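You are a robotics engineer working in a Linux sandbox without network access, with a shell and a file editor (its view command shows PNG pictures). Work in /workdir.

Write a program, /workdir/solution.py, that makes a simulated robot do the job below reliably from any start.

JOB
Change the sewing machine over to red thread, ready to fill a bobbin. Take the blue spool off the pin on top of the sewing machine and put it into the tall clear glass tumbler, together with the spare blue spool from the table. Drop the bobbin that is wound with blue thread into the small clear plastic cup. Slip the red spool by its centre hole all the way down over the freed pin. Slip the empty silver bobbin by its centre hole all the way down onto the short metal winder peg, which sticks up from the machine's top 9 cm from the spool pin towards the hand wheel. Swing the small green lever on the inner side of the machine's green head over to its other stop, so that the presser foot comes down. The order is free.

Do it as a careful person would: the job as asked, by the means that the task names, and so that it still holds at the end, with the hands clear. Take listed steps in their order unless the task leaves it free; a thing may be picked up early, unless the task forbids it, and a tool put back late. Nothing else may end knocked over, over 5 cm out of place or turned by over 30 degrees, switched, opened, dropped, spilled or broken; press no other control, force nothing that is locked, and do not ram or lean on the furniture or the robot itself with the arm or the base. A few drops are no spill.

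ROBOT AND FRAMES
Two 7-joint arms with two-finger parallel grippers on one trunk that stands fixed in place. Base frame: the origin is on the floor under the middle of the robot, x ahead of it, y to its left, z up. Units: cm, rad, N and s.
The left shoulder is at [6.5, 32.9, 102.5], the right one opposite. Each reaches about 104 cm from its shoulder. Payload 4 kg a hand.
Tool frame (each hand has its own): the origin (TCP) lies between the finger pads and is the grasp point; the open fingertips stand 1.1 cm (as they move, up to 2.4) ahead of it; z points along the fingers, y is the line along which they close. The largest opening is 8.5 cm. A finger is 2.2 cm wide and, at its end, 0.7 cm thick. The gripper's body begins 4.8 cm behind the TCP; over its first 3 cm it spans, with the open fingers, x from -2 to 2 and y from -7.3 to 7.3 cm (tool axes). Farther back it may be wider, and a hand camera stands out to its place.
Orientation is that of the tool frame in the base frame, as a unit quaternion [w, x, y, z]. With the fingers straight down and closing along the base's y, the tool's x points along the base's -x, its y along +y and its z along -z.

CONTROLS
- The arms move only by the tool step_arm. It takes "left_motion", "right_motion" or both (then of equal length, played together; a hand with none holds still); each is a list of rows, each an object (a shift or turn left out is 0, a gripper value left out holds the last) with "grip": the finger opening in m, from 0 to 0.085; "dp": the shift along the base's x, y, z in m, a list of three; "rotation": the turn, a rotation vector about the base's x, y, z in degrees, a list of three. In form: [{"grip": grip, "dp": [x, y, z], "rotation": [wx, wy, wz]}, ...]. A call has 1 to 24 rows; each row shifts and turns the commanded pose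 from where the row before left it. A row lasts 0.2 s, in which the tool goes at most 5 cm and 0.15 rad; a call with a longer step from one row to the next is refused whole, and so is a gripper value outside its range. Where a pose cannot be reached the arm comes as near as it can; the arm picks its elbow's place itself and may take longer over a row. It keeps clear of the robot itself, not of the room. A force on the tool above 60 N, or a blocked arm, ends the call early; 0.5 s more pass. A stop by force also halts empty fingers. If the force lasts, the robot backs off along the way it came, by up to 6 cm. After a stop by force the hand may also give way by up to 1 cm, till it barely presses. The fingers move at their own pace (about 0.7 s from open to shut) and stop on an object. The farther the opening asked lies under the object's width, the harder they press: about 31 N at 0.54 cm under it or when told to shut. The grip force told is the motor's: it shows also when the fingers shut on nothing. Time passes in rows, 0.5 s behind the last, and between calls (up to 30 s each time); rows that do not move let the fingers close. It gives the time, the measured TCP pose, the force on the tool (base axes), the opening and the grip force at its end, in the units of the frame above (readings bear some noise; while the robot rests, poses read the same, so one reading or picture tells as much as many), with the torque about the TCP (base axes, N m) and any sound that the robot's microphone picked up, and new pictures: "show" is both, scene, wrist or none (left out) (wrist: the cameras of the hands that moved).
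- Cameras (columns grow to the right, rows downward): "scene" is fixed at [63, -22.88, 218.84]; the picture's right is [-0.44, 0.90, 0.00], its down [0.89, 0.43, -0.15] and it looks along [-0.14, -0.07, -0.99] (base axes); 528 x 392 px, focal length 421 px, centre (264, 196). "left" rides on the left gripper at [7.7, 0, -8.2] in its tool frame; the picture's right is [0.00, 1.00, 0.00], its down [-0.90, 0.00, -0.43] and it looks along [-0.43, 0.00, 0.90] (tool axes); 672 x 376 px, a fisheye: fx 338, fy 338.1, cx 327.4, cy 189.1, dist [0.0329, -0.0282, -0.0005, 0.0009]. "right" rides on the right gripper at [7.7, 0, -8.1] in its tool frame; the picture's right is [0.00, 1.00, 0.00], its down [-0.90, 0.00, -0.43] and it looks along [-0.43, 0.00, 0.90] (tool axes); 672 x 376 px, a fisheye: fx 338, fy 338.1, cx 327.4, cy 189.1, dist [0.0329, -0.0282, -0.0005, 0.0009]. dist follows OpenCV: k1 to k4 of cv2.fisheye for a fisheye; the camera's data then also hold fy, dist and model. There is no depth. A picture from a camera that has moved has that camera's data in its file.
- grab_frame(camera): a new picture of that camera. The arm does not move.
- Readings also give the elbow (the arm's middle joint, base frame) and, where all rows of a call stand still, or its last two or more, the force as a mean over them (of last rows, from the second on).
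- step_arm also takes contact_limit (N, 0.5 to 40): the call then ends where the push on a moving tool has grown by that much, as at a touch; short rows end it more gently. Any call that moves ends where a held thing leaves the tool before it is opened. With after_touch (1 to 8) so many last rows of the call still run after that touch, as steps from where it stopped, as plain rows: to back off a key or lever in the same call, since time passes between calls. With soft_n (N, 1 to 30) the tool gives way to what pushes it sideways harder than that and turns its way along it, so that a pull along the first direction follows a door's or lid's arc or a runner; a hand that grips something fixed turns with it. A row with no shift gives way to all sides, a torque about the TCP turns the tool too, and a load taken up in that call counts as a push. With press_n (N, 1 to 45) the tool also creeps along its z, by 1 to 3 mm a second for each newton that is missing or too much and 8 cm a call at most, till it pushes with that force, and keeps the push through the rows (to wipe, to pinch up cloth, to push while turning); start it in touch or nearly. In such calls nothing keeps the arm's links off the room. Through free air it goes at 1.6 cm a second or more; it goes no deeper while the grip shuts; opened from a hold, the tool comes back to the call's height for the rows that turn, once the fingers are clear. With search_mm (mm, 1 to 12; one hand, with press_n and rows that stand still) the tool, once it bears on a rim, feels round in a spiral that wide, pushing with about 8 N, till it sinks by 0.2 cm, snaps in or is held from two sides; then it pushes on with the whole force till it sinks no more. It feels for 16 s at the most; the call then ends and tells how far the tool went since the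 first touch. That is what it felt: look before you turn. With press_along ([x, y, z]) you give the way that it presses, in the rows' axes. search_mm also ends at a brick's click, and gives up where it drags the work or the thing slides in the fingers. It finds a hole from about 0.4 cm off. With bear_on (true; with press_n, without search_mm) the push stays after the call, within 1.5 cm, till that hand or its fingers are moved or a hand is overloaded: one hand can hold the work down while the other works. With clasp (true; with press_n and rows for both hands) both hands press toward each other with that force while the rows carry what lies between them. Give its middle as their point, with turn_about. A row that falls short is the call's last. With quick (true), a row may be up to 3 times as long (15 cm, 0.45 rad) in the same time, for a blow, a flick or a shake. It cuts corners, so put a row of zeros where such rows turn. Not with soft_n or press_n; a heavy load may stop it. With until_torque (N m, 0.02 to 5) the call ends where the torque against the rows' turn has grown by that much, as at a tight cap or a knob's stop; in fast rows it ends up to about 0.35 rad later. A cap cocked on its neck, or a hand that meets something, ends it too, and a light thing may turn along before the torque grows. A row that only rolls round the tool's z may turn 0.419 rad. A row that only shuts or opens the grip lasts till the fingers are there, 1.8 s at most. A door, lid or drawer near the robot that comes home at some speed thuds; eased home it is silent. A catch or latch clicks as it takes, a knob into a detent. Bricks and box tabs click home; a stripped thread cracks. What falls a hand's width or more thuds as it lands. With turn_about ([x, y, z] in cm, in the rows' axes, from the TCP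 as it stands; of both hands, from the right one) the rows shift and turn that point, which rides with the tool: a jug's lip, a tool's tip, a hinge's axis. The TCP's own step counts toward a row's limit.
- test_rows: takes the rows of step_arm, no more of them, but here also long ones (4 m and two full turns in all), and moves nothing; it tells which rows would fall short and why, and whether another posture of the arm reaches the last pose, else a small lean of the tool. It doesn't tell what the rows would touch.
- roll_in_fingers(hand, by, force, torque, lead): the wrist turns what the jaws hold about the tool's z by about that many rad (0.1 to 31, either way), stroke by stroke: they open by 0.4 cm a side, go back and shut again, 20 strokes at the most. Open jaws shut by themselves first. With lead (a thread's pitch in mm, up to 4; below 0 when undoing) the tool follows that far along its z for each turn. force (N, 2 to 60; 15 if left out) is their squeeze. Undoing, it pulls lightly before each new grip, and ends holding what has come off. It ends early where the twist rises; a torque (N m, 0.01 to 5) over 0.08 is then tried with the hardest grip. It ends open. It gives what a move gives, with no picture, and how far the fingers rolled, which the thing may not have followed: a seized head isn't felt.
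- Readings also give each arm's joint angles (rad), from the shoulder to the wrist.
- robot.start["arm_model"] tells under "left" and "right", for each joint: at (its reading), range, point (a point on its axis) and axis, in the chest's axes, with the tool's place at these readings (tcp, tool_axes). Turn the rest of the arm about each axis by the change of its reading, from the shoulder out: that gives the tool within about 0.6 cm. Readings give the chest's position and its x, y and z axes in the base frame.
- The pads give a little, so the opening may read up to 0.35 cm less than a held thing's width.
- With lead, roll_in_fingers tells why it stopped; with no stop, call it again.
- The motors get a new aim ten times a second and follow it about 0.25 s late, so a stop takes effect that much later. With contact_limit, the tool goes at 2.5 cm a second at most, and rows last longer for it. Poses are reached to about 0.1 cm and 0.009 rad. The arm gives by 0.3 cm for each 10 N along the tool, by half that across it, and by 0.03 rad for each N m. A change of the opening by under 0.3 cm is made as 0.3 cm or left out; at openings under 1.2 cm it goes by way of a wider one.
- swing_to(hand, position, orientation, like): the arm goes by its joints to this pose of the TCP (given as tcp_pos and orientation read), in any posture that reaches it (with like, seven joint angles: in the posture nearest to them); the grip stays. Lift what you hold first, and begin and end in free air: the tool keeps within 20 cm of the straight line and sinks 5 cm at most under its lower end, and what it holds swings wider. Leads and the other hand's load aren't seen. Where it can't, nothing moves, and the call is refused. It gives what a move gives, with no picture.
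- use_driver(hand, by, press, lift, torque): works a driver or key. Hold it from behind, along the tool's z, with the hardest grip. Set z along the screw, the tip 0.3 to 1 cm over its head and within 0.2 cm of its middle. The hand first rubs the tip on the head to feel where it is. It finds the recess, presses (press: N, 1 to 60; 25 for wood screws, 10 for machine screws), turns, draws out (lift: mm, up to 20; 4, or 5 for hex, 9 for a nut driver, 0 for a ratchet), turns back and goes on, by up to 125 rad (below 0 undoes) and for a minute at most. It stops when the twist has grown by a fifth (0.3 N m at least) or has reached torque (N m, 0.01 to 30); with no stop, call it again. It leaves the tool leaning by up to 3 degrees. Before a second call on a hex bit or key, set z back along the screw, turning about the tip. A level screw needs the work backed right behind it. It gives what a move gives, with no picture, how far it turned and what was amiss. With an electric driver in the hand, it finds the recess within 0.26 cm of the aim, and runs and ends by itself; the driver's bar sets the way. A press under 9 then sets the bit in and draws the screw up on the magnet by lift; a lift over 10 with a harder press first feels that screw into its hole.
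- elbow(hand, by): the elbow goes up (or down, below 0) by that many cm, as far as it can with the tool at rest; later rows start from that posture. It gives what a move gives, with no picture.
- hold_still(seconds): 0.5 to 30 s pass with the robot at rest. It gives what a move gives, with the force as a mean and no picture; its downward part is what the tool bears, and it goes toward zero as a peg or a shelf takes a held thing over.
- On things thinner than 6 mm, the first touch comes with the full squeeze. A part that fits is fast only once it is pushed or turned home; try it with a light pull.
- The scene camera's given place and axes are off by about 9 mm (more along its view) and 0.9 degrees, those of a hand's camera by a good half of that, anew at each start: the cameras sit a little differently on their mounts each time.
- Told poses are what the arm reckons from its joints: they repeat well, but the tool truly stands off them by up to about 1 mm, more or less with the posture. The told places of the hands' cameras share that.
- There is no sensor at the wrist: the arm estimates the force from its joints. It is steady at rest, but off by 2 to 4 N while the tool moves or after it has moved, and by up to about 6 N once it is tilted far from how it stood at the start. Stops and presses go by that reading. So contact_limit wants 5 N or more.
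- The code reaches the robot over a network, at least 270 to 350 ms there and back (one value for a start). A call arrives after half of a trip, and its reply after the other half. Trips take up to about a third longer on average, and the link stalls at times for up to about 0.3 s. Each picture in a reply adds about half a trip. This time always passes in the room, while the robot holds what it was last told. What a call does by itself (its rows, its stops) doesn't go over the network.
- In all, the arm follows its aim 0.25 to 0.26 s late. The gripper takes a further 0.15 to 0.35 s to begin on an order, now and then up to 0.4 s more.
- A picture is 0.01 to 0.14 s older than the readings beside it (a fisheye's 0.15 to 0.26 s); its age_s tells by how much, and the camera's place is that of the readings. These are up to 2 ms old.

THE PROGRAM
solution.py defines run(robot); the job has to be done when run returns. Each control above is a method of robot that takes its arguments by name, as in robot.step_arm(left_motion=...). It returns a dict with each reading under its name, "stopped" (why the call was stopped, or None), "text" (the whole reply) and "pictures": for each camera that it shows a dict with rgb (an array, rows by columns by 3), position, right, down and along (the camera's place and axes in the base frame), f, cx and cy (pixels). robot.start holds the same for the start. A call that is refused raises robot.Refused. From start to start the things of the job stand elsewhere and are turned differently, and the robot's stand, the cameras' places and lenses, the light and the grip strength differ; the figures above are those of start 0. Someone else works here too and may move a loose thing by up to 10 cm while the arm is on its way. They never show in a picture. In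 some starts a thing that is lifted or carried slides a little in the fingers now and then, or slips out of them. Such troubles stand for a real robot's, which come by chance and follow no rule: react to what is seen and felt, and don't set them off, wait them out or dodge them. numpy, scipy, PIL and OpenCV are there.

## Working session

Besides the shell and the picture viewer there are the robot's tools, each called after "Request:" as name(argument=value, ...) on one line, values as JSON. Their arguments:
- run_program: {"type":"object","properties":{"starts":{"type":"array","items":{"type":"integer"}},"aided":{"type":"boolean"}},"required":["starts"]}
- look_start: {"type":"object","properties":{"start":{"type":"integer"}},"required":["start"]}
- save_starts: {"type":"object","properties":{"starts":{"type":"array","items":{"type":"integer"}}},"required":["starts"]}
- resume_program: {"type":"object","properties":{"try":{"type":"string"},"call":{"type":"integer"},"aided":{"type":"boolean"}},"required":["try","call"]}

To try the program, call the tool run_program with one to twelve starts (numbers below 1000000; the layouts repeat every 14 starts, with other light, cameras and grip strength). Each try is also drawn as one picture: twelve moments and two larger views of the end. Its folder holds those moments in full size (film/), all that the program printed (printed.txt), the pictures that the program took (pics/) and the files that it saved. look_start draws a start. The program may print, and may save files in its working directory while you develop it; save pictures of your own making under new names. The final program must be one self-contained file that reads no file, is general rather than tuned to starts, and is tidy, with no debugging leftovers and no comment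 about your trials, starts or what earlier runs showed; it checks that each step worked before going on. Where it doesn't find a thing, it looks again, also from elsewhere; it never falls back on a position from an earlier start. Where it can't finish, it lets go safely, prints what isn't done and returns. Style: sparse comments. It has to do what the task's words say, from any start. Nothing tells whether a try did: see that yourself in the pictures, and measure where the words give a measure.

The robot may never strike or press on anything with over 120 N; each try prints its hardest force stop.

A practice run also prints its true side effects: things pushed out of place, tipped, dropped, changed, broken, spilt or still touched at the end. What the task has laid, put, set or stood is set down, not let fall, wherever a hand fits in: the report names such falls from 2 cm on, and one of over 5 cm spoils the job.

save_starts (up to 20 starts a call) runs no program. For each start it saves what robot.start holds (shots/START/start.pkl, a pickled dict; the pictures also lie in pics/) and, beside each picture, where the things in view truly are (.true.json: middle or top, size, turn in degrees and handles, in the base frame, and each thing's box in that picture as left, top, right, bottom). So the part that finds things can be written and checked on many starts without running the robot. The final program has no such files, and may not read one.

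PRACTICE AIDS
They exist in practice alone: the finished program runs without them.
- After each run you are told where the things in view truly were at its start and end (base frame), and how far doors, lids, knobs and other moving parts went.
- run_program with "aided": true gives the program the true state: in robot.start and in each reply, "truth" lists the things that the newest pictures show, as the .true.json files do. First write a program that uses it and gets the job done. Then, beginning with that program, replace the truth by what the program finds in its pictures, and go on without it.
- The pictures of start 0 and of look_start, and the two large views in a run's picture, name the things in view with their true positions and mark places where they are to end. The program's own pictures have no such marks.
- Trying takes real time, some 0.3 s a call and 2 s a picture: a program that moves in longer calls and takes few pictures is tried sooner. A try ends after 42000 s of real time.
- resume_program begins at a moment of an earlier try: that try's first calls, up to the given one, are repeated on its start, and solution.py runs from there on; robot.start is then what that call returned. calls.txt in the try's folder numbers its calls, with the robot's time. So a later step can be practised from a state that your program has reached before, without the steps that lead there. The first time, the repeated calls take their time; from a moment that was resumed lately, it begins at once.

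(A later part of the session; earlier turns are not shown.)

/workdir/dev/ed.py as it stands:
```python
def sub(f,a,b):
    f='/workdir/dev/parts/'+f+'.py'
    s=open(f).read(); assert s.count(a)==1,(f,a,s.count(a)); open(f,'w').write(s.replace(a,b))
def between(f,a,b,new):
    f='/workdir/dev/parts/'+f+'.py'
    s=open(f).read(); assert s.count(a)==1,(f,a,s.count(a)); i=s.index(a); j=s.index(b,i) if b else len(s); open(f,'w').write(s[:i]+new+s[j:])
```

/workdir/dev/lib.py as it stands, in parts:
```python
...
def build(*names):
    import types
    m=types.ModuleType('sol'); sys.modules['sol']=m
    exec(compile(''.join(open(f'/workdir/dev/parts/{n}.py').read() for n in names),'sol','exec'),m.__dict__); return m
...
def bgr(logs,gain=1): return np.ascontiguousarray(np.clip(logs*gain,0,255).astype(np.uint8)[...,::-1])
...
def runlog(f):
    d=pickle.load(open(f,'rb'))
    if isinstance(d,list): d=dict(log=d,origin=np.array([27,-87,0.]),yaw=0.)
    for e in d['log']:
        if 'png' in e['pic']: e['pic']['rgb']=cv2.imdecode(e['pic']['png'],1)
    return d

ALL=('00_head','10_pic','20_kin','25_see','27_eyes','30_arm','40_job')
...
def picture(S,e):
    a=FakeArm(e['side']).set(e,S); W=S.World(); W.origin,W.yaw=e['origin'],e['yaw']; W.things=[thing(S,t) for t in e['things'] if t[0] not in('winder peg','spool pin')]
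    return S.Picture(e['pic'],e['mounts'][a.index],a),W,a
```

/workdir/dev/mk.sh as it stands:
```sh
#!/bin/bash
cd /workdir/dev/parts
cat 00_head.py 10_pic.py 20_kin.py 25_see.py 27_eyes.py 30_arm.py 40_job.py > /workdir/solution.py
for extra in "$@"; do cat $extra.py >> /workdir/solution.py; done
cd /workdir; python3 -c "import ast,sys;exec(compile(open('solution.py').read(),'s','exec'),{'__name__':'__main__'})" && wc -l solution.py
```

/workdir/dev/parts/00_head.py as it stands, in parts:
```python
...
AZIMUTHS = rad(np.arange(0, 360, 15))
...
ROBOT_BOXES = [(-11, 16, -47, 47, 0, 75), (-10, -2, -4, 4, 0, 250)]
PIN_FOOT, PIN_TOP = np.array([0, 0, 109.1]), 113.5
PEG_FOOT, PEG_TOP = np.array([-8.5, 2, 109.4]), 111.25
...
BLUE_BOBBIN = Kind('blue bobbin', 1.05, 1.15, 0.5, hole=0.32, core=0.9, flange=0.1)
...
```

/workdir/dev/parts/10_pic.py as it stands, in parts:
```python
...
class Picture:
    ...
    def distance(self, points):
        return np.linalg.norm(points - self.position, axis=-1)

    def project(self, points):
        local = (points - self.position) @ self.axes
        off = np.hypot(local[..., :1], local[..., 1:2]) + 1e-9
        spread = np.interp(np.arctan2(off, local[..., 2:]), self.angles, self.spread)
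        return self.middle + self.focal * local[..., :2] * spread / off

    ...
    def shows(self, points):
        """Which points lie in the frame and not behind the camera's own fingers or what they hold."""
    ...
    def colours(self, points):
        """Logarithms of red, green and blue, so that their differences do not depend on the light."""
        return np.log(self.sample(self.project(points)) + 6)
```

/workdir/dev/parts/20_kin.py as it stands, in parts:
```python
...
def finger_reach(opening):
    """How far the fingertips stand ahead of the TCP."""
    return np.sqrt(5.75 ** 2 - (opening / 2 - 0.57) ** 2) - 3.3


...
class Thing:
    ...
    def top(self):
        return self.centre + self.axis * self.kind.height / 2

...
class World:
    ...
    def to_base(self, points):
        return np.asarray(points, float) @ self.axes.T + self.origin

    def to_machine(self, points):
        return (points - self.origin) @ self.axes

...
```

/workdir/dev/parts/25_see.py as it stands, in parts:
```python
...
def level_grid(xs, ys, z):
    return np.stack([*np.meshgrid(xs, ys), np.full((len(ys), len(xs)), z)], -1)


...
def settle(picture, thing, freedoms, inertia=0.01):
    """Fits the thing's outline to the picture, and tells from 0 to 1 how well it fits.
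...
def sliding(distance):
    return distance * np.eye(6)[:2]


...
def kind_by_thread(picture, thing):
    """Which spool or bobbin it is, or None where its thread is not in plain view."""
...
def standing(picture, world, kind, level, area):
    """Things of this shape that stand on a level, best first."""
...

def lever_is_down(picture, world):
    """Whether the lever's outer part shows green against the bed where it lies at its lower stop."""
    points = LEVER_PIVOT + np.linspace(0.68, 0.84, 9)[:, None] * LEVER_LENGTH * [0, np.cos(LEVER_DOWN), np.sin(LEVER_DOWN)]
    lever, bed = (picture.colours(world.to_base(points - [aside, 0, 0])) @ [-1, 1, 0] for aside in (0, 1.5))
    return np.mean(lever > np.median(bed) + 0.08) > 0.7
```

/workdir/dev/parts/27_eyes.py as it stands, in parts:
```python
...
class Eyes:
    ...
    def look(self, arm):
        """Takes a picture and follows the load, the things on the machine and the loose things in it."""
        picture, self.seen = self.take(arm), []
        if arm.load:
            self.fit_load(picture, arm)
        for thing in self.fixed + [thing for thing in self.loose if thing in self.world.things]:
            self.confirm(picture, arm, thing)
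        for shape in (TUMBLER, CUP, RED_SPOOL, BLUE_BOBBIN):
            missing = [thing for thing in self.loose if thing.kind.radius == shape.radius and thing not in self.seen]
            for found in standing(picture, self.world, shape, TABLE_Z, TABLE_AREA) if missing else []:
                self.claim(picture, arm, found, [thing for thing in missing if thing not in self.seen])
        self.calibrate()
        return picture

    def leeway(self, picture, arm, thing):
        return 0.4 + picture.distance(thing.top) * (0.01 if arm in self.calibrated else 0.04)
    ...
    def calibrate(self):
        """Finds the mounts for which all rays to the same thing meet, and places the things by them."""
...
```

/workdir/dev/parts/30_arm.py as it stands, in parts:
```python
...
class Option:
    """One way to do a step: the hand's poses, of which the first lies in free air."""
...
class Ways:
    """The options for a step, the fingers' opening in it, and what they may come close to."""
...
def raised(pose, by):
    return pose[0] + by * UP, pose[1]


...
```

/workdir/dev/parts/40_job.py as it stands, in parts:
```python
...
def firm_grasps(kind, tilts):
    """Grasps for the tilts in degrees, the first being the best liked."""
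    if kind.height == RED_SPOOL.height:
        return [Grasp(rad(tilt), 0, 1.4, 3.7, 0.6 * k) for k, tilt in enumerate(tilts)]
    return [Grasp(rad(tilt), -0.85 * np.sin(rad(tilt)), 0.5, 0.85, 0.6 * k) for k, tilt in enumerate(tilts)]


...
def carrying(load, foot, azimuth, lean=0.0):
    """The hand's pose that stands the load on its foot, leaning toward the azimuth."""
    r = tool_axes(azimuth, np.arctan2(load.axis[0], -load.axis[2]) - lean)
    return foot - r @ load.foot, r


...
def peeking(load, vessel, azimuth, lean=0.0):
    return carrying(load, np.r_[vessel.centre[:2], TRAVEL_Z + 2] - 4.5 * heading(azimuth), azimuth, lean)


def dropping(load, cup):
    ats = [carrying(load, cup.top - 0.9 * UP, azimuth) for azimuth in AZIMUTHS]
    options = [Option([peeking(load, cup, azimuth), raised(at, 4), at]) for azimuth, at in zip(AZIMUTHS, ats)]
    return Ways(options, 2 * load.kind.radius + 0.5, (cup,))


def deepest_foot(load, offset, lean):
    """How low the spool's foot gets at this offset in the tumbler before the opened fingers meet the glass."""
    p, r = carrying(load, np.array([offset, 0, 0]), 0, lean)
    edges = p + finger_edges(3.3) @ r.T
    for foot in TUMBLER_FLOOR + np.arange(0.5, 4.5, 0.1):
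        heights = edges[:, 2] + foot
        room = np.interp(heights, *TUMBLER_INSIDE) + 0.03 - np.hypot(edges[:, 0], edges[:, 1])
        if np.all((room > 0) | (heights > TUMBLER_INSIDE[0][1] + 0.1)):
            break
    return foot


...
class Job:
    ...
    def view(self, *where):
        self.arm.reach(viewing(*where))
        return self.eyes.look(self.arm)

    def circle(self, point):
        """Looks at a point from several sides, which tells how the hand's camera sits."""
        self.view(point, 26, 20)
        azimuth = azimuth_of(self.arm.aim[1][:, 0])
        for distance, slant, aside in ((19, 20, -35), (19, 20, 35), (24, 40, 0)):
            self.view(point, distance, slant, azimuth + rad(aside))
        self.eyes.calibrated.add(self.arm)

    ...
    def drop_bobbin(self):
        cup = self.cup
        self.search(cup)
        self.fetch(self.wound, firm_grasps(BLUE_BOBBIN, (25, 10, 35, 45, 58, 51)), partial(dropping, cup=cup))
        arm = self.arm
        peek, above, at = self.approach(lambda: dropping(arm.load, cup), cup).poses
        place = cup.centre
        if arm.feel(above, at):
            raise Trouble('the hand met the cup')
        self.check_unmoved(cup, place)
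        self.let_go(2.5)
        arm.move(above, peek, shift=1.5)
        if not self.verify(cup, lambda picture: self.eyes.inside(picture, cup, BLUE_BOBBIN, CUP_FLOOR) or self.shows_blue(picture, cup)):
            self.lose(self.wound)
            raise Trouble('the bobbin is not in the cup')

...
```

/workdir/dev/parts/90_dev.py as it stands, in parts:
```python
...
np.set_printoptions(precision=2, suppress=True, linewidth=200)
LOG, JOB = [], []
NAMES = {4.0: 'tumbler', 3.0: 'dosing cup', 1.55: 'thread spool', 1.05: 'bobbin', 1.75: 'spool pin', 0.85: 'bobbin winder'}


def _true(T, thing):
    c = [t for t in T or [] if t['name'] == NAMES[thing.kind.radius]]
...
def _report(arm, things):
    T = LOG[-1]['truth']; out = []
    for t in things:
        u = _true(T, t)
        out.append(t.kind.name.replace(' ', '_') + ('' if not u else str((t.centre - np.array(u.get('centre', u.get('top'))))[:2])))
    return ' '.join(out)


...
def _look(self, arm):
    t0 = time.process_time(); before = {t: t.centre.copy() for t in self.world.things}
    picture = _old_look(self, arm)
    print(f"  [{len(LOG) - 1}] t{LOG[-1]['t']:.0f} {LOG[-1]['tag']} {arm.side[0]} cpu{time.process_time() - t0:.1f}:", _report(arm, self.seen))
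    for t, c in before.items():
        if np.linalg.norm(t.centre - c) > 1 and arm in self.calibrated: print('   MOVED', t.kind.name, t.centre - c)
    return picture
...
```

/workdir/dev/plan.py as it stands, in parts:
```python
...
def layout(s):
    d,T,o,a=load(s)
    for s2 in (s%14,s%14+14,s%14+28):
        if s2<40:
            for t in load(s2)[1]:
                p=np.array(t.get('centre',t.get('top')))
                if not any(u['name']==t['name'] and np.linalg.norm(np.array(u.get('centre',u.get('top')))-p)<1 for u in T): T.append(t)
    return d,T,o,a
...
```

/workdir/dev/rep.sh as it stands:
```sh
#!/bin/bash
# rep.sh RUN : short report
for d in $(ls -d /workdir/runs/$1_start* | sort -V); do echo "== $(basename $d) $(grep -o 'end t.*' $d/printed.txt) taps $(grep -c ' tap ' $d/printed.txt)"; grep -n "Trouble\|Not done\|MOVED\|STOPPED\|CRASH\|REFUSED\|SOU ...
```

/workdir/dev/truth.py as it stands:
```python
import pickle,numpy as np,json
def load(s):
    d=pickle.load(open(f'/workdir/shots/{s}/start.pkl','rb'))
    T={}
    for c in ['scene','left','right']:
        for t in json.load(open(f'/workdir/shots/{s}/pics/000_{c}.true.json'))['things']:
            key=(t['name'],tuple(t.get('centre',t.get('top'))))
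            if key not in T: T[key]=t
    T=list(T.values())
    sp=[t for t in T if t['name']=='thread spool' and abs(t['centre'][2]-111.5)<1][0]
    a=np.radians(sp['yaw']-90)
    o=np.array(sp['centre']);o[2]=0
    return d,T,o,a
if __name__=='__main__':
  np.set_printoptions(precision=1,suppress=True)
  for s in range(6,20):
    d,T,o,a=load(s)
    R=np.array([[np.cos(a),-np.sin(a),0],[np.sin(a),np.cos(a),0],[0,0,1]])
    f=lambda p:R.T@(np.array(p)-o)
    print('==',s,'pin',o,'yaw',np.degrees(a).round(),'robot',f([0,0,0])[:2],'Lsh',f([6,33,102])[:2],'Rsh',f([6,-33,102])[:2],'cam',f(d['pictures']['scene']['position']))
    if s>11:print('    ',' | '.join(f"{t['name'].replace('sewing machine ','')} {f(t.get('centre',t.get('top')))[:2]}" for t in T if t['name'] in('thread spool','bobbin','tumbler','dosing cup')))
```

```bash
cd /workdir/dev && python3 - <<'E'
from ed import *
sub('00_head',"PIN_FOOT, PIN_TOP =","TRAY_FRONT, TRAY_TOP, TRAY_THICKNESS = 19.0, 87.0, 0.5\nPIN_FOOT, PIN_TOP =")
sub('25_see','def lever_is_down(','''def heading_error(picture, world):
    """How far the machine is turned from its believed heading, by the tray's front edge; 0 if that is not in view."""
    xs, ys = np.arange(16, 33.0), TRAY_FRONT + np.arange(-2, 2, 0.05)
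    from_front = world.to_machine(picture.position)[1] > TRAY_FRONT
    grid = world.to_base(level_grid(xs, ys, TRAY_TOP - TRAY_THICKNESS * from_front))
    green = picture.colours(grid) @ [-1, 1, 0]
    usable = picture.shows(grid[[0, -1]]).all(0) & (picture.distance(grid[0]) < 45)
    usable &= green[:8].mean(0) - green[-8:].mean(0) > 0.2
    errors = (ys[ndimage.gaussian_filter1d(green, 3, 0, order=1).argmin(0)] - TRAY_FRONT) / xs
    error = np.median(errors[usable]) if usable.any() else 0.0
    return error if np.sum(usable & (np.abs(errors - error) < 0.005)) >= 8 else 0.0


def lever_is_down(''')
sub('27_eyes','''        self.calibrate()
        return picture''','''        self.calibrate()
        if arm in self.calibrated:
            self.world.yaw += 0.7 * heading_error(picture, self.world)
        return picture''')
between('40_job','def dropping(','def deepest_foot','''def dropping(load, cup):
    """Only the thin ends of the pads dip into the cup: the rest of the opened fingers would jam in it."""
    options = []
    for azimuth in AZIMUTHS:
        p, r = at = carrying(load, cup.top, azimuth)
        thick = p + r @ [-0.75, 0, finger_reach(2.5) - 0.6]
        at = raised(at, cup.top[2] + 0.35 - thick[2])
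        options.append(Option([peeking(load, cup, azimuth), raised(at, 4), at]))
    return Ways(options, 2.5, (cup,))


''')
sub('40_job',"firm_grasps(BLUE_BOBBIN, (25, 10, 35, 45, 58, 51))","firm_grasps(BLUE_BOBBIN, (25, 10, 35, 45, 50, 54, 58))")
sub('90_dev',"LOG, JOB = [], []","""LOG, JOB = [], []
_trace_file, _print = open('trace.txt', 'w', buffering=1), print
def print(*a):
    _print(*a, file=_trace_file)
    if str(a[0]).startswith(('Trouble', 'Not done', 'CRASH')): _print(*a)""")
sub('90_dev',"_report(arm, self.seen))","_report(arm, self.seen), f'yaw {np.degrees(self.world.yaw) % 45:.1f}')")
E
sed -i 's/printed.txt/trace.txt/g' rep.sh
cat > c6.py <<'E'
from plan import *
S=build(*ALL)
L=runlog('../runs/017_start4/log.pkl')['log']; e=L[8]
P,W,a=picture(S,e); im=bgr(e['pic']['rgb'])
for t in S.standing(P,W,S.BLUE_BOBBIN,80,S.TABLE_AREA):
    u=P.project(t.top); print(W.to_machine(t.centre),u,S.settle(P,t,S.sliding(0.1))[1],S.kind_by_thread(P,t),P.distance(t.top)); cv2.circle(im,(int(u[0]),int(u[1])),14,(0,255,0),1)
cv2.imwrite('z.png',cv2.resize(im,None,fx=2,fy=2))
for f in sorted(glob.glob('../runs/01[67]_start*/log.pkl')):
    s=int(f.split('start')[1].split('/')[0]); d,T,o,a0=layout(s)
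    L=runlog(f)['log']; yaw=L[7]['yaw']; out=[]
    for k,e in enumerate(L[:46]):
        if k<7 or e['side']=='scene': continue
        P,W,arm=picture(S,e); W.yaw=yaw; h=S.heading_error(P,W); yaw+=0.7*h
        if h: out.append(f'{k}:{(np.degrees(yaw-a0)+180)%360-180:.2f}')
    print(f[8:18],' '.join(out))
E
python3 c6.py
```

```text
[ 3.36 27.5  80.58] [291.32 141.87] 0.6939888830695834 Kind(name='empty bobbin', radius=1.05, height=1.15, least_fit=0.5, hole=0.32, core=0.42, flange=0.1, rim=0.0, rim_shade=0) 33.38184528021141
[35.39 30.5  80.58] [ 62.86 120.99] 0.5976010142261411 None 50.80006790492289
016_start0 7:0.06 9:-0.24 10:-0.16 31:-0.32 34:-0.36 44:-0.44
016_start1 7:0.34 9:-0.02 10:-0.28 20:-0.19 21:-0.28 22:-0.37 27:0.15 29:-0.35 30:-0.52 31:-0.57 43:-0.37
016_start2 7:0.27 8:0.16 9:0.24 14:-0.23 15:-0.35 20:-0.25 21:-0.33 23:-0.24 38:-0.40 39:-0.49 40:-0.57 41:-0.48
016_start3 7:0.33 8:-0.01 9:0.61 10:0.21 11:0.04 13:-0.05 31:0.22 38:-0.06 42:-0.21
017_start0 7:0.01 9:-0.14
017_start1 7:0.54 9:0.02 10:-0.37 11:-0.44 20:-0.18 21:-0.27 30:-0.36 31:-0.66 37:-0.45
017_start4 7:0.55 9:0.09 10:0.16 11:0.07 12:-0.01 14:0.12 15:0.02 16:0.07 20:0.16 21:0.11 23:0.16 24:0.48 38:0.34 39:0.23
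017_start5 7:-0.10 32:-0.30 38:-0.07
017_start6 7:-0.23 21:-0.59 39:-0.34 40:-0.26 42:-0.08 43:0.15 45:-0.07
017_start7 7:0.05 10:0.13 12:0.48 13:0.18 14:0.09 16:-0.01 42:-0.07
```

View /workdir/dev/z.png

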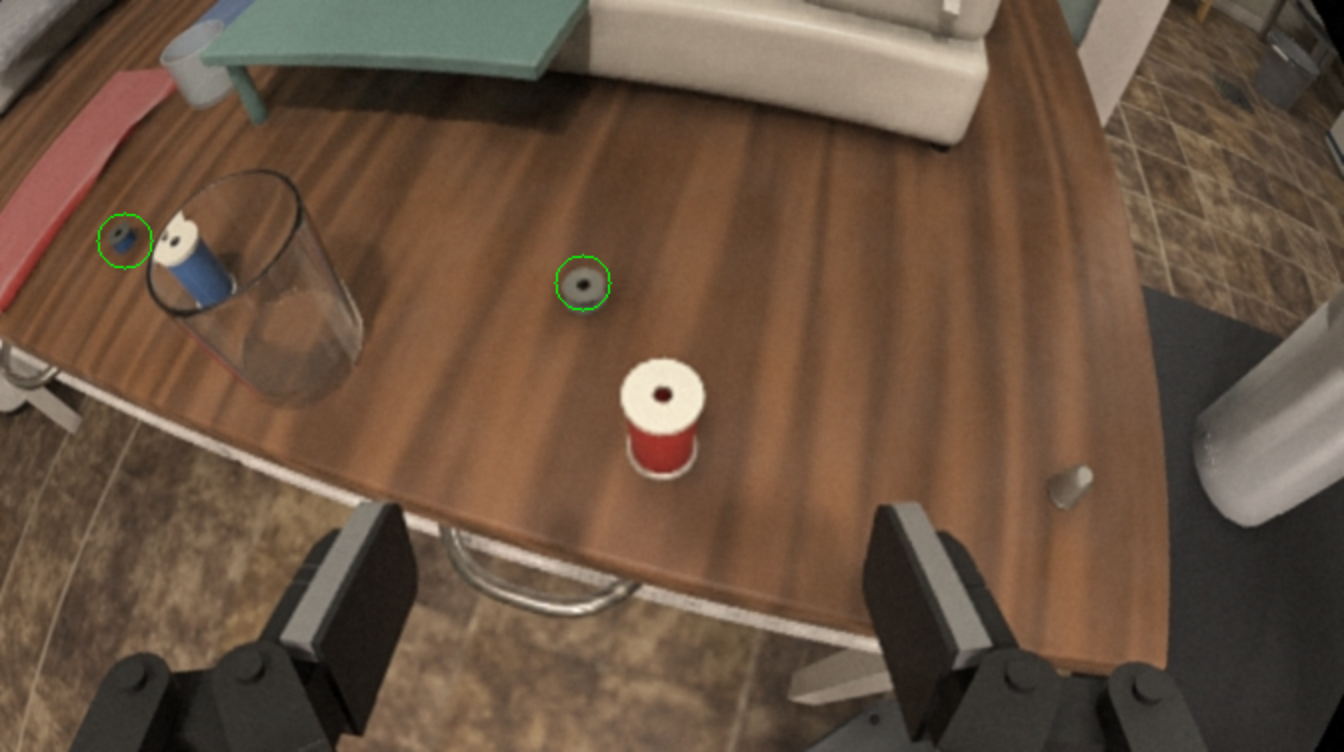

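```bash
cd /workdir/dev && ./mk.sh 90_dev
```

```text
1744 solution.py
```

Request:
run_program(starts=[1,7,8,9,10,11,12,13], aided=true)

```text
start 1: the program ran to its end; ended at 309 s after 182 calls; force stops 0; side effects: none; picture: runs/018_start1/film.png
truly, at the start (base frame, cm): thread spool middle [80.6, -42.4, 111.5], turned 135.0 degrees; tumbler middle [64.6, -8.3, 84.6], turned 132.0 degrees; thread spool middle [78.8, -4.8, 82.5], turned 161.0 degrees; bobbin middle [88.4, -3.5, 80.6], turned 135.0 degrees; dosing cup middle [84.5, 3.5, 82.6], turned 65.0 degrees; thread spool middle [54.7, -18.6, 82.5], turned -88.0 degrees; spool pin top [80.6, -42.4, 109.1], turned -135.0 degrees; bobbin middle [61.6, -15.8, 80.6], turned -40.0 degrees; bobbin winder top [73.2, -47.0, 109.4], turned -135.0 degrees; presser foot lever middle [84.0, -27.8, 97.7], turned to 50.0 degrees (shut 0.0, open 50.0); thimble middle [42.4, -35.4, 81.0], turned 135.0 degrees; sewing machine speed dial middle [66.7, -42.0, 99.0], turned to 55.0 degrees (shut 0.0, open 110.0); sewing machine power switch middle [64.6, -44.1, 90.5], turned to -0.0 degrees (shut 0.0, open 50.0); sewing machine hand wheel middle [66.9, -53.3, 102.5], turned to -0.0 degrees (shut 0.0, open 360.0); bobbin winder slider middle [73.5, -42.6, 109.8], slid to 0.0 (shut 0.0, open 2.0); bobbin winder spindle middle [73.2, -47.0, 109.7], turned to 0.0 degrees (shut 0.0, open 360.0)
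truly, at the end (base frame, cm): thread spool middle [64.9, -6.7, 83.7], turned -148.0 degrees; tumbler middle [64.5, -8.3, 84.6], turned 132.0 degrees; thread spool middle [64.1, -9.7, 83.7], turned -176.0 degrees; bobbin middle [84.9, 3.0, 81.0], turned -50.0 degrees; dosing cup middle [84.5, 3.5, 82.6], turned 65.0 degrees; thread spool middle [80.6, -42.5, 111.5], turned -144.0 degrees; spool pin top [80.6, -42.4, 109.1], turned -135.0 degrees; bobbin middle [73.2, -47.0, 110.0], turned -88.0 degrees; bobbin winder top [73.2, -47.0, 109.4], turned -135.0 degrees; presser foot lever middle [84.1, -27.9, 96.0], turned to -0.0 degrees (shut 0.0, open 50.0); thimble middle [42.4, -35.4, 81.0], turned 135.0 degrees; sewing machine speed dial middle [66.7, -42.0, 99.0], turned to 55.0 degrees (shut 0.0, open 110.0); sewing machine power switch middle [64.6, -44.1, 90.5], turned to -0.0 degrees (shut 0.0, open 50.0); sewing machine hand wheel middle [66.9, -53.3, 102.5], turned to 0.0 degrees (shut 0.0, open 360.0); bobbin winder slider middle [73.5, -42.6, 109.8], slid to 0.0 (shut 0.0, open 2.0)
truly, parts that move: presser foot lever turns from 0 (shut) to 50 (open) degrees: 50 at the start, -0 to 50 on the way, -0 at the end; sewing machine speed dial turns from 0 (shut) to 110 (open) degrees: 55 at the start, 55 to 55 on the way, 55 at the end; sewing machine power switch turns from 0 (shut) to 50 (open) degrees: -0 at the start, -0 to -0 on the way, -0 at the end; sewing machine hand wheel turns from 0 (shut) to 360 (open) degrees: -0 at the start, -0 to -0 on the way, 0 at the end; bobbin winder slider slides from 0 (shut) to 20 (open) mm: 0 at the start, 0 to 0 on the way, 0 at the end; bobbin winder spindle turns from 0 (shut) to 360 (open) degrees: 0 at the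 start, -0.4 to 0 on the way, -0.4 at the end; sewing machine run button slides from 0 (shut) to 3 (open) mm: -0 at the start, -0 to -0 on the way, -0 at the end; bobbin cover slides from 0 (shut) to 36 (open) mm: 0 at the start, 0 to 0 on the way, 0 at the end

start 7: the program ran to its end; ended at 494 s after 286 calls; force stops 0; side effects: none; picture: runs/018_start7/film.png
truly, at the start (base frame, cm): thread spool middle [46.0, 77.1, 111.5], turned -135.0 degrees; tumbler middle [13.9, 66.4, 84.6], turned 39.0 degrees; thread spool middle [8.3, 75.0, 82.5], turned -147.0 degrees; bobbin middle [4.7, 84.6, 80.6], turned -107.0 degrees; dosing cup middle [-1.8, 75.0, 82.6], turned 14.0 degrees; thread spool middle [24.5, 56.7, 82.5], turned 173.0 degrees; spool pin top [46.0, 77.1, 109.1], turned -45.0 degrees; bobbin middle [16.8, 56.4, 80.6], turned 165.0 degrees; bobbin winder top [50.6, 69.6, 109.4], turned -45.0 degrees; presser foot lever middle [31.4, 80.5, 97.7], turned to 50.0 degrees (shut 0.0, open 50.0); sewing machine run button middle [26.3, 84.2, 98.5], slid to -0.0 (shut 0.0, open 0.3); bobbin winder slider middle [46.2, 69.9, 109.8], slid to 0.0 (shut 0.0, open 2.0); sewing machine speed dial middle [45.5, 63.2, 99.0], turned to 55.0 degrees (shut 0.0, open 110.0); bobbin cover middle [26.7, 84.0, 87.6], slid to 0.0 (shut 0.0, open 3.6); sewing machine middle [35.2, 79.0, 96.7], turned -45.0 degrees; bobbin winder spindle middle [50.6, 69.6, 109.7], turned to 0.0 degrees (shut 0.0, open 360.0)
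truly, at the end (base frame, cm): thread spool middle [15.4, 65.8, 83.7], turned 160.0 degrees; tumbler middle [13.9, 66.4, 84.6], turned 39.0 degrees; thread spool middle [12.5, 66.8, 83.7], turned 166.0 degrees; thread spool middle [45.9, 77.0, 111.5], turned -86.0 degrees; spool pin top [46.0, 77.1, 109.1], turned -45.0 degrees; bobbin middle [50.5, 69.6, 110.0], turned 105.0 degrees; bobbin winder top [50.6, 69.6, 109.4], turned -42.0 degrees; presser foot lever middle [31.5, 80.6, 96.0], turned to -0.0 degrees (shut 0.0, open 50.0); sewing machine run button middle [26.3, 84.2, 98.5], slid to -0.0 (shut 0.0, open 0.3); bobbin winder slider middle [46.2, 69.9, 109.8], slid to 0.0 (shut 0.0, open 2.0); sewing machine speed dial middle [45.5, 63.2, 99.0], turned to 55.0 degrees (shut 0.0, open 110.0); bobbin cover middle [26.7, 84.0, 87.6], slid to 0.0 (shut 0.0, open 3.6); sewing machine middle [35.2, 79.0, 96.7], turned -45.0 degrees; bobbin winder spindle middle [50.6, 69.6, 109.7], turned to 3.5 degrees (shut 0.0, open 360.0); presser foot middle [30.3, 87.6, 89.0], slid to -0.0 (shut 0.0, open 1.2); sewing machine power switch middle [47.7, 61.1, 90.5], turned to -0.0 degrees (shut 0.0, open 50.0)
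truly, parts that move: presser foot lever turns from 0 (shut) to 50 (open) degrees: 50 at the start, -0 to 50 on the way, -0 at the end; sewing machine run button slides from 0 (shut) to 3 (open) mm: -0 at the start, -0 to -0 on the way, -0 at the end; bobbin winder slider slides from 0 (shut) to 20 (open) mm: 0 at the start, 0 to 0 on the way, 0 at the end; sewing machine speed dial turns from 0 (shut) to 110 (open) degrees: 55 at the start, 55 to 55 on the way, 55 at the end; bobbin cover slides from 0 (shut) to 36 (open) mm: 0 at the start, 0 to 0 on the way, 0 at the end; bobbin winder spindle turns from 0 (shut) to 360 (open) degrees: 0 at the start, -0.7 to 5.3 on the way, 3.5 at the end; sewing machine hand wheel turns from 0 (shut) to 360 (open) degrees: -0 at the start, -0 to -0 on the way, 0 at the end; sewing machine power switch turns from 0 (shut) to 50 (open) degrees: -0 at the start, -0 to -0 on the way, -0 at the end
Trouble: the blue bobbin left the fingers
Trouble: the lever is not down
Trouble: the lever is not down
Trouble: the lever is not down
Trouble: the lever is not down
Trouble: the lever is not down
Trouble: the lever is not down
Not done: presser foot down

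start 8: the program ran to its end; ended at 997 s after 506 calls; force stops 0; side effects: bobbin in use on the floor; picture: runs/018_start8/film.png
truly, at the start (base frame, cm): thread spool middle [12.0, -92.0, 111.5], turned 90.0 degrees; tumbler middle [29.2, -58.9, 84.6], turned 178.0 degrees; thread spool middle [40.1, -63.0, 82.5], turned -115.0 degrees; bobbin middle [45.0, -68.3, 80.6], turned -1.0 degrees; dosing cup middle [52.4, -68.5, 82.6], turned 57.0 degrees; thread spool middle [10.5, -64.2, 82.5], turned 152.0 degrees; spool pin top [12.0, -92.0, 109.1], turned 180.0 degrees; bobbin middle [19.2, -62.3, 80.6], turned -15.0 degrees; bobbin winder top [3.5, -90.0, 109.4], turned 180.0 degrees; presser foot lever middle [24.7, -84.1, 97.7], turned to 50.0 degrees (shut 0.0, open 50.0); bobbin winder slider middle [6.8, -87.1, 109.8], slid to 0.0 (shut 0.0, open 2.0); sewing machine speed dial middle [2.5, -81.9, 99.0], turned to 55.0 degrees (shut 0.0, open 110.0); bobbin winder spindle middle [3.5, -90.0, 109.7], turned to 0.0 degrees (shut 0.0, open 360.0); sewing machine hand wheel middle [-5.4, -90.0, 102.5], turned to -0.0 degrees (shut 0.0, open 360.0); sewing machine power switch middle [-0.5, -81.9, 90.5], turned to -0.0 degrees (shut 0.0, open 50.0); sewing machine middle [21.0, -85.8, 96.7], turned 180.0 degrees
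truly, at the end (base frame, cm): thread spool middle [27.7, -59.0, 83.7], turned -1.0 degrees; tumbler middle [29.2, -58.9, 84.6], turned 178.0 degrees; thread spool middle [30.9, -58.9, 83.7], turned -121.0 degrees; dosing cup middle [52.4, -68.5, 82.6], turned 57.0 degrees; thread spool middle [12.0, -92.0, 111.5], turned -153.0 degrees; spool pin top [12.0, -92.0, 109.1], turned 180.0 degrees; bobbin middle [3.5, -90.0, 110.0], turned -88.0 degrees; bobbin winder top [3.5, -90.0, 109.4], turned 180.0 degrees; presser foot lever middle [24.7, -84.2, 96.0], turned to -0.0 degrees (shut 0.0, open 50.0); bobbin winder slider middle [6.8, -87.1, 109.8], slid to 0.0 (shut 0.0, open 2.0); sewing machine speed dial middle [2.5, -81.9, 99.0], turned to 55.0 degrees (shut 0.0, open 110.0); bobbin winder spindle middle [3.5, -90.0, 109.7], turned to -0.2 degrees (shut 0.0, open 360.0); sewing machine hand wheel middle [-5.4, -90.0, 102.5], turned to 0.0 degrees (shut 0.0, open 360.0); sewing machine power switch middle [-0.5, -81.9, 90.5], turned to -0.0 degrees (shut 0.0, open 50.0); sewing machine middle [21.0, -85.7, 96.7], turned 180.0 degrees; sewing machine run button middle [31.0, -83.1, 98.5], slid to -0.0 (shut 0.0, open 0.3)
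truly, parts that move: presser foot lever turns from 0 (shut) to 50 (open) degrees: 50 at the start, -0 to 50 on the way, -0 at the end; bobbin winder slider slides from 0 (shut) to 20 (open) mm: 0 at the start, 0 to 0 on the way, 0 at the end; sewing machine speed dial turns from 0 (shut) to 110 (open) degrees: 55 at the start, 55 to 55 on the way, 55 at the end; bobbin winder spindle turns from 0 (shut) to 360 (open) degrees: 0 at the start, -0.2 to 1 on the way, -0.2 at the end; sewing machine hand wheel turns from 0 (shut) to 360 (open) degrees: -0 at the start, -0 to -0 on the way, 0 at the end; sewing machine power switch turns from 0 (shut) to 50 (open) degrees: -0 at the start, -0 to -0 on the way, -0 at the end; sewing machine run button slides from 0 (shut) to 3 (open) mm: -0 at the start, -0 to -0 on the way, -0 at the end; bobbin cover slides from 0 (shut) to 36 (open) mm: 0 at the start, 0 to 0 on the way, 0 at the end
Trouble: the empty bobbin is not down on the winder peg
Trouble: not found: empty bobbin
Trouble: the blue bobbin left the fingers
Trouble: not found: blue bobbin
Trouble: not found: empty bobbin
Trouble: not found: empty bobbin
Trouble: not found: blue bobbin
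Trouble: not found: blue bobbin
Trouble: not found: empty bobbin
Trouble: not found: empty bobbin
Trouble: not found: blue bobbin
Trouble: not found: blue bobbin
Not done: empty bobbin onto the winder peg
Not done: blue bobbin into the cup

start 9: the program ran to its end; ended at 395 s after 229 calls; force stops 0; side effects: none; picture: runs/018_start9/film.png
truly, at the start (base frame, cm): thread spool middle [57.0, -57.0, 111.5], turned 90.0 degrees; tumbler middle [67.5, -25.2, 84.6], turned 85.0 degrees; thread spool middle [82.1, -20.3, 82.5], turned -95.0 degrees; bobbin middle [91.1, -32.7, 80.6], turned 154.0 degrees; dosing cup middle [93.5, -24.2, 82.6], turned 66.0 degrees; thread spool middle [57.6, -34.5, 82.5], turned -27.0 degrees; spool pin top [57.0, -57.0, 109.1], turned 180.0 degrees; bobbin middle [60.5, -27.0, 80.6], turned 9.0 degrees; bobbin winder top [48.5, -55.0, 109.4], turned 180.0 degrees; presser foot lever middle [69.7, -49.1, 97.7], turned to 50.0 degrees (shut 0.0, open 50.0); sewing machine hand wheel middle [39.6, -55.0, 102.5], turned to -0.0 degrees (shut 0.0, open 360.0); sewing machine plug middle [35.0, -83.7, 100.0], turned -180.0 degrees; bobbin winder spindle middle [48.5, -55.0, 109.7], turned to 0.0 degrees (shut 0.0, open 360.0); bobbin winder slider middle [51.8, -52.1, 109.8], slid to 0.0 (shut 0.0, open 2.0); sewing machine cord middle [38.2, -76.4, 84.1]; sewing machine speed dial middle [47.5, -46.9, 99.0], turned to 55.0 degrees (shut 0.0, open 110.0)
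truly, at the end (base frame, cm): thread spool middle [68.8, -25.9, 83.7], turned 120.0 degrees; tumbler middle [67.5, -25.2, 84.6], turned 86.0 degrees; thread spool middle [66.1, -24.3, 83.7], turned -125.0 degrees; bobbin middle [93.0, -23.4, 81.3], turned 174.0 degrees; dosing cup middle [93.5, -24.2, 82.6], turned 66.0 degrees; thread spool middle [57.0, -57.1, 111.5], turned -22.0 degrees; spool pin top [57.0, -57.0, 109.1], turned 180.0 degrees; bobbin middle [48.5, -55.0, 110.0], turned -17.0 degrees; bobbin winder top [48.5, -55.0, 109.4], turned -171.0 degrees; presser foot lever middle [69.7, -49.2, 96.0], turned to -0.0 degrees (shut 0.0, open 50.0); sewing machine hand wheel middle [39.6, -55.0, 102.5], turned to 0.0 degrees (shut 0.0, open 360.0); sewing machine plug middle [35.0, -83.7, 100.0], turned -180.0 degrees; bobbin winder slider middle [51.8, -52.1, 109.8], slid to 0.0 (shut 0.0, open 2.0); sewing machine cord middle [38.2, -76.4, 84.1]; sewing machine speed dial middle [47.5, -46.9, 99.0], turned to 55.0 degrees (shut 0.0, open 110.0); sewing machine power switch middle [44.5, -46.9, 90.5], turned to -0.0 degrees (shut 0.0, open 50.0)
truly, parts that move: presser foot lever turns from 0 (shut) to 50 (open) degrees: 50 at the start, -0 to 50 on the way, -0 at the end; sewing machine hand wheel turns from 0 (shut) to 360 (open) degrees: -0 at the start, -0 to -0 on the way, 0 at the end; bobbin winder spindle turns from 0 (shut) to 360 (open) degrees: 0 at the start, 0 to 8.6 on the way, 8.6 at the end; bobbin winder slider slides from 0 (shut) to 20 (open) mm: 0 at the start, 0 to 0 on the way, 0 at the end; sewing machine speed dial turns from 0 (shut) to 110 (open) degrees: 55 at the start, 55 to 55 on the way, 55 at the end; sewing machine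 power switch turns from 0 (shut) to 50 (open) degrees: -0 at the start, -0 to -0 on the way, -0 at the end; needle drawer slides from 0 (shut) to 336 (open) mm: 0 at the start, 0 to 0 on the way, 0 at the end; sewing machine run button slides from 0 (shut) to 3 (open) mm: -0 at the start, -0 to -0 on the way, -0 at the end
Trouble: the spool met the tumbler

start 10: the program ran to its end; ended at 429 s after 238 calls; force stops 0; side effects: none; picture: runs/018_start10/film.png
truly, at the start (base frame, cm): thread spool middle [80.6, -14.1, 111.5], turned 135.0 degrees; tumbler middle [68.7, 15.4, 84.6], turned 153.0 degrees; thread spool middle [76.5, 30.8, 82.5], turned -54.0 degrees; bobbin middle [88.4, 29.4, 80.6], turned -130.0 degrees; dosing cup middle [99.0, 26.2, 82.6], turned 51.0 degrees; thread spool middle [51.5, 3.0, 82.5], turned -108.0 degrees; spool pin top [80.6, -14.1, 109.1], turned -135.0 degrees; bobbin middle [63.6, 5.6, 80.6], turned -4.0 degrees; bobbin winder top [73.2, -18.7, 109.4], turned -135.0 degrees; presser foot lever middle [84.0, 0.4, 97.7], turned to 50.0 degrees (shut 0.0, open 50.0); sewing machine hand wheel middle [66.9, -25.1, 102.5], turned to -0.0 degrees (shut 0.0, open 360.0); sewing machine speed dial middle [66.7, -13.7, 99.0], turned to 55.0 degrees (shut 0.0, open 110.0); bobbin winder spindle middle [73.2, -18.7, 109.7], turned to 0.0 degrees (shut 0.0, open 360.0); sewing machine power switch middle [64.6, -15.8, 90.5], turned to -0.0 degrees (shut 0.0, open 50.0); bobbin winder slider middle [73.5, -14.4, 109.8], slid to 0.0 (shut 0.0, open 2.0); thimble middle [42.4, -7.1, 81.0], turned 135.0 degrees
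truly, at the end (base frame, cm): thread spool middle [69.0, 13.7, 83.7], turned -157.0 degrees; tumbler middle [68.7, 15.3, 84.6], turned 153.0 degrees; thread spool middle [68.2, 16.9, 83.7], turned -76.0 degrees; bobbin middle [98.3, 27.1, 81.3], turned -91.0 degrees; dosing cup middle [99.0, 26.2, 82.6], turned 51.0 degrees; thread spool middle [80.6, -14.2, 111.5], turned -74.0 degrees; spool pin top [80.6, -14.1, 109.1], turned -135.0 degrees; bobbin middle [73.2, -18.7, 110.0], turned -15.0 degrees; bobbin winder top [73.2, -18.7, 109.4], turned -141.0 degrees; presser foot lever middle [84.1, 0.4, 96.0], turned to -0.0 degrees (shut 0.0, open 50.0); sewing machine hand wheel middle [66.9, -25.1, 102.5], turned to -0.0 degrees (shut 0.0, open 360.0); sewing machine speed dial middle [66.7, -13.7, 99.0], turned to 55.0 degrees (shut 0.0, open 110.0); bobbin winder spindle middle [73.2, -18.7, 109.7], turned to -5.8 degrees (shut 0.0, open 360.0); sewing machine power switch middle [64.6, -15.8, 90.5], turned to -0.0 degrees (shut 0.0, open 50.0); bobbin winder slider middle [73.5, -14.4, 109.8], slid to 0.0 (shut 0.0, open 2.0); thimble middle [42.4, -7.1, 81.0], turned 135.0 degrees
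truly, parts that move: presser foot lever turns from 0 (shut) to 50 (open) degrees: 50 at the start, -0 to 50 on the way, -0 at the end; sewing machine hand wheel turns from 0 (shut) to 360 (open) degrees: -0 at the start, -0 to -0 on the way, -0 at the end; sewing machine speed dial turns from 0 (shut) to 110 (open) degrees: 55 at the start, 55 to 55 on the way, 55 at the end; bobbin winder spindle turns from 0 (shut) to 360 (open) degrees: 0 at the start, -5.8 to 0 on the way, -5.8 at the end; sewing machine power switch turns from 0 (shut) to 50 (open) degrees: -0 at the start, -0 to -0 on the way, -0 at the end; bobbin winder slider slides from 0 (shut) to 20 (open) mm: 0 at the start, 0 to 0 on the way, 0 at the end; sewing machine run button slides from 0 (shut) to 3 (open) mm: -0 at the start, -0 to -0 on the way, -0 at the end; bobbin cover slides from 0 (shut) to 36 (open) mm: 0 at the start, 0 to 0 on the way, 0 at the end
Trouble: the red spool left the fingers
Trouble: the red spool left the fingers

start 11: the program ran to its end; ended at 359 s after 215 calls; force stops 0; side effects: none; picture: runs/018_start11/film.png
truly, at the start (base frame, cm): thread spool middle [73.5, -14.1, 111.5], turned 135.0 degrees; tumbler middle [71.7, 33.9, 84.6], turned -149.0 degrees; thread spool middle [73.6, 21.6, 82.5], turned -148.0 degrees; bobbin middle [81.5, 25.7, 80.6], turned -144.0 degrees; dosing cup middle [85.8, 33.9, 82.6], turned -71.0 degrees; thread spool middle [48.3, 8.8, 82.5], turned -40.0 degrees; spool pin top [73.5, -14.1, 109.1], turned -135.0 degrees; bobbin middle [58.8, 10.7, 80.6], turned 119.0 degrees; bobbin winder top [66.1, -18.7, 109.4], turned -135.0 degrees; presser foot lever middle [76.9, 0.4, 97.7], turned to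 50.0 degrees (shut 0.0, open 50.0); sewing machine hand wheel middle [59.8, -25.1, 102.5], turned to -0.0 degrees (shut 0.0, open 360.0); bobbin winder spindle middle [66.1, -18.7, 109.7], turned to 0.0 degrees (shut 0.0, open 360.0); sewing machine speed dial middle [59.6, -13.7, 99.0], turned to 55.0 degrees (shut 0.0, open 110.0); bobbin winder slider middle [66.4, -14.4, 109.8], slid to 0.0 (shut 0.0, open 2.0); sewing machine power switch middle [57.6, -15.8, 90.5], turned to -0.0 degrees (shut 0.0, open 50.0); thimble middle [35.4, -7.1, 81.0], turned 135.0 degrees
truly, at the end (base frame, cm): thread spool middle [72.2, 32.7, 83.7], turned 120.0 degrees; tumbler middle [71.7, 33.9, 84.6], turned -149.0 degrees; thread spool middle [70.9, 35.3, 83.7], turned -142.0 degrees; bobbin middle [85.5, 34.7, 81.0], turned -59.0 degrees; dosing cup middle [85.8, 33.9, 82.6], turned -71.0 degrees; thread spool middle [73.5, -14.1, 111.5], turned 37.0 degrees; spool pin top [73.5, -14.1, 109.1], turned -135.0 degrees; bobbin middle [66.1, -18.7, 110.0], turned 120.0 degrees; bobbin winder top [66.1, -18.7, 109.4], turned -135.0 degrees; presser foot lever middle [77.0, 0.4, 96.0], turned to -0.0 degrees (shut 0.0, open 50.0); sewing machine hand wheel middle [59.8, -25.1, 102.5], turned to 0.0 degrees (shut 0.0, open 360.0); bobbin winder spindle middle [66.1, -18.7, 109.7], turned to 0.1 degrees (shut 0.0, open 360.0); sewing machine speed dial middle [59.6, -13.7, 99.0], turned to 55.0 degrees (shut 0.0, open 110.0); bobbin winder slider middle [66.4, -14.4, 109.8], slid to 0.0 (shut 0.0, open 2.0); sewing machine power switch middle [57.6, -15.8, 90.5], turned to -0.0 degrees (shut 0.0, open 50.0); thimble middle [35.4, -7.1, 81.0], turned 135.0 degrees
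truly, parts that move: presser foot lever turns from 0 (shut) to 50 (open) degrees: 50 at the start, -0 to 50 on the way, -0 at the end; sewing machine hand wheel turns from 0 (shut) to 360 (open) degrees: -0 at the start, -0 to -0 on the way, 0 at the end; bobbin winder spindle turns from 0 (shut) to 360 (open) degrees: 0 at the start, -0.3 to 2.5 on the way, 0.1 at the end; sewing machine speed dial turns from 0 (shut) to 110 (open) degrees: 55 at the start, 55 to 55 on the way, 55 at the end; bobbin winder slider slides from 0 (shut) to 20 (open) mm: 0 at the start, 0 to 0 on the way, 0 at the end; sewing machine power switch turns from 0 (shut) to 50 (open) degrees: -0 at the start, -0 to -0 on the way, -0 at the end; sewing machine run button slides from 0 (shut) to 3 (open) mm: -0 at the start, -0 to -0 on the way, -0 at the end; bobbin cover slides from 0 (shut) to 36 (open) mm: 0 at the start, 0 to 0 on the way, 0 at the end

start 12: the program ran to its end; ended at 633 s after 375 calls; force stops 0; side effects: none; picture: runs/018_start12/film.png
truly, at the start (base frame, cm): thread spool middle [47.0, -57.0, 111.5], turned 90.0 degrees; tumbler middle [60.5, -25.3, 84.6], turned 138.0 degrees; thread spool middle [74.6, -29.0, 82.5], turned -88.0 degrees; bobbin middle [78.9, -32.8, 80.6], turned 112.0 degrees; dosing cup middle [86.8, -39.4, 82.6], turned 63.0 degrees; thread spool middle [40.7, -26.5, 82.5], turned -130.0 degrees; bobbin middle [49.0, -33.7, 80.6], turned 115.0 degrees; bobbin winder top [38.5, -55.0, 109.4], turned 180.0 degrees; presser foot lever middle [59.7, -49.1, 97.7], turned to 50.0 degrees (shut 0.0, open 50.0); sewing machine hand wheel middle [29.6, -55.0, 102.5], turned to -0.0 degrees (shut 0.0, open 360.0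); sewing machine plug middle [25.0, -83.7, 100.0], turned -180.0 degrees; bobbin winder spindle middle [38.5, -55.0, 109.7], turned to 0.0 degrees (shut 0.0, open 360.0); bobbin winder slider middle [41.8, -52.1, 109.8], slid to 0.0 (shut 0.0, open 2.0); sewing machine speed dial middle [37.5, -46.9, 99.0], turned to 55.0 degrees (shut 0.0, open 110.0); sewing machine cord middle [28.2, -76.4, 84.1]; sewing machine power switch middle [34.5, -46.9, 90.5], turned to -0.0 degrees (shut 0.0, open 50.0)
truly, at the end (base frame, cm): thread spool middle [61.3, -26.6, 83.7], turned 91.0 degrees; tumbler middle [60.5, -25.3, 84.6], turned 138.0 degrees; thread spool middle [59.7, -23.9, 83.7], turned -105.0 degrees; bobbin middle [86.8, -38.3, 81.0], turned -172.0 degrees; dosing cup middle [86.8, -39.4, 82.6], turned 63.0 degrees; thread spool middle [47.0, -56.9, 111.5], turned -126.0 degrees; bobbin middle [38.5, -55.0, 110.0], turned 100.0 degrees; bobbin winder top [38.5, -55.0, 109.4], turned 170.0 degrees; presser foot lever middle [59.7, -49.2, 96.0], turned to -0.0 degrees (shut 0.0, open 50.0); sewing machine hand wheel middle [29.6, -55.0, 102.5], turned to -0.0 degrees (shut 0.0, open 360.0); sewing machine plug middle [25.0, -83.7, 100.0], turned -180.0 degrees; bobbin winder slider middle [41.8, -52.1, 109.8], slid to 0.0 (shut 0.0, open 2.0); sewing machine speed dial middle [37.5, -46.9, 99.0], turned to 55.0 degrees (shut 0.0, open 110.0); sewing machine cord middle [28.2, -76.4, 84.1]; sewing machine power switch middle [34.5, -46.9, 90.5], turned to -0.0 degrees (shut 0.0, open 50.0); sewing machine middle [56.0, -50.8, 96.7], turned -180.0 degrees
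truly, parts that move: presser foot lever turns from 0 (shut) to 50 (open) degrees: 50 at the start, -0 to 50 on the way, -0 at the end; sewing machine hand wheel turns from 0 (shut) to 360 (open) degrees: -0 at the start, -0 to -0 on the way, -0 at the end; bobbin winder spindle turns from 0 (shut) to 360 (open) degrees: 0 at the start, -9.7 to 0 on the way, -9.7 at the end; bobbin winder slider slides from 0 (shut) to 20 (open) mm: 0 at the start, 0 to 0 on the way, 0 at the end; sewing machine speed dial turns from 0 (shut) to 110 (open) degrees: 55 at the start, 55 to 55 on the way, 55 at the end; sewing machine power switch turns from 0 (shut) to 50 (open) degrees: -0 at the start, -0 to -0 on the way, -0 at the end; sewing machine run button slides from 0 (shut) to 3 (open) mm: -0 at the start, -0 to -0 on the way, -0 at the end; needle drawer slides from 0 (shut) to 336 (open) mm: 0 at the start, 0 to 0 on the way, 0 at the end
Trouble: the empty bobbin is not down on the winder peg
Trouble: the bobbin is not in the cup
Trouble: not found: blue bobbin
Trouble: not found: blue bobbin
Trouble: not found: blue bobbin
Trouble: not found: blue bobbin
Trouble: not found: blue bobbin
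Not done: blue bobbin into the cup

start 13: the program ran to its end; ended at 457 s after 243 calls; force stops 0; side effects: none; picture: runs/018_start13/film.png
truly, at the start (base frame, cm): thread spool middle [87.7, -21.2, 111.5], turned 135.0 degrees; tumbler middle [75.9, 14.1, 84.6], turned 149.0 degrees; thread spool middle [85.5, 18.6, 82.5], turned 148.0 degrees; bobbin middle [97.6, 19.4, 80.6], turned -147.0 degrees; dosing cup middle [89.9, 27.0, 82.6], turned -93.0 degrees; thread spool middle [61.8, -2.7, 82.5], turned 63.0 degrees; spool pin top [87.7, -21.2, 109.1], turned -135.0 degrees; bobbin middle [72.8, -1.0, 80.6], turned -108.0 degrees; bobbin winder top [80.3, -25.8, 109.4], turned -135.0 degrees; presser foot lever middle [91.1, -6.6, 97.7], turned to 50.0 degrees (shut 0.0, open 50.0); sewing machine hand wheel middle [73.9, -32.1, 102.5], turned to -0.0 degrees (shut 0.0, open 360.0); sewing machine speed dial middle [73.8, -20.8, 99.0], turned to 55.0 degrees (shut 0.0, open 110.0); bobbin winder spindle middle [80.3, -25.8, 109.7], turned to 0.0 degrees (shut 0.0, open 360.0); sewing machine power switch middle [71.7, -22.9, 90.5], turned to -0.0 degrees (shut 0.0, open 50.0); bobbin winder slider middle [80.5, -21.4, 109.8], slid to 0.0 (shut 0.0, open 2.0); thimble middle [49.5, -14.1, 81.0], turned 135.0 degrees
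truly, at the end (base frame, cm): thread spool middle [77.2, 14.9, 83.7], turned 141.0 degrees; tumbler middle [75.8, 14.1, 84.6], turned 149.0 degrees; thread spool middle [74.3, 13.8, 83.7], turned 154.0 degrees; bobbin middle [88.7, 26.9, 81.0], turned -160.0 degrees; dosing cup middle [89.9, 27.0, 82.6], turned -93.0 degrees; thread spool middle [87.7, -21.1, 111.5], turned 92.0 degrees; spool pin top [87.7, -21.2, 109.1], turned -135.0 degrees; bobbin middle [80.3, -25.8, 110.0], turned -120.0 degrees; bobbin winder top [80.3, -25.8, 109.4], turned -134.0 degrees; presser foot lever middle [91.2, -6.7, 96.0], turned to -0.0 degrees (shut 0.0, open 50.0); sewing machine hand wheel middle [73.9, -32.1, 102.5], turned to 0.0 degrees (shut 0.0, open 360.0); sewing machine speed dial middle [73.8, -20.8, 99.0], turned to 55.0 degrees (shut 0.0, open 110.0); bobbin winder spindle middle [80.3, -25.8, 109.7], turned to 1.4 degrees (shut 0.0, open 360.0); sewing machine power switch middle [71.7, -22.9, 90.5], turned to -0.0 degrees (shut 0.0, open 50.0); bobbin winder slider middle [80.5, -21.4, 109.8], slid to 0.0 (shut 0.0, open 2.0); thimble middle [49.5, -14.1, 81.0], turned 135.0 degrees
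truly, parts that move: presser foot lever turns from 0 (shut) to 50 (open) degrees: 50 at the start, -0 to 50 on the way, -0 at the end; sewing machine hand wheel turns from 0 (shut) to 360 (open) degrees: -0 at the start, -0 to -0 on the way, 0 at the end; sewing machine speed dial turns from 0 (shut) to 110 (open) degrees: 55 at the start, 55 to 55 on the way, 55 at the end; bobbin winder spindle turns from 0 (shut) to 360 (open) degrees: 0 at the start, -0.9 to 5.2 on the way, 1.4 at the end; sewing machine power switch turns from 0 (shut) to 50 (open) degrees: -0 at the start, -0 to -0 on the way, -0 at the end; bobbin winder slider slides from 0 (shut) to 20 (open) mm: 0 at the start, 0 to 0 on the way, 0 at the end; needle drawer slides from 0 (shut) to 336 (open) mm: 0 at the start, 0 to 0 on the way, 0 at the end; sewing machine run button slides from 0 (shut) to 3 (open) mm: -0 at the start, -0 to -0 on the way, -0 at the end
```

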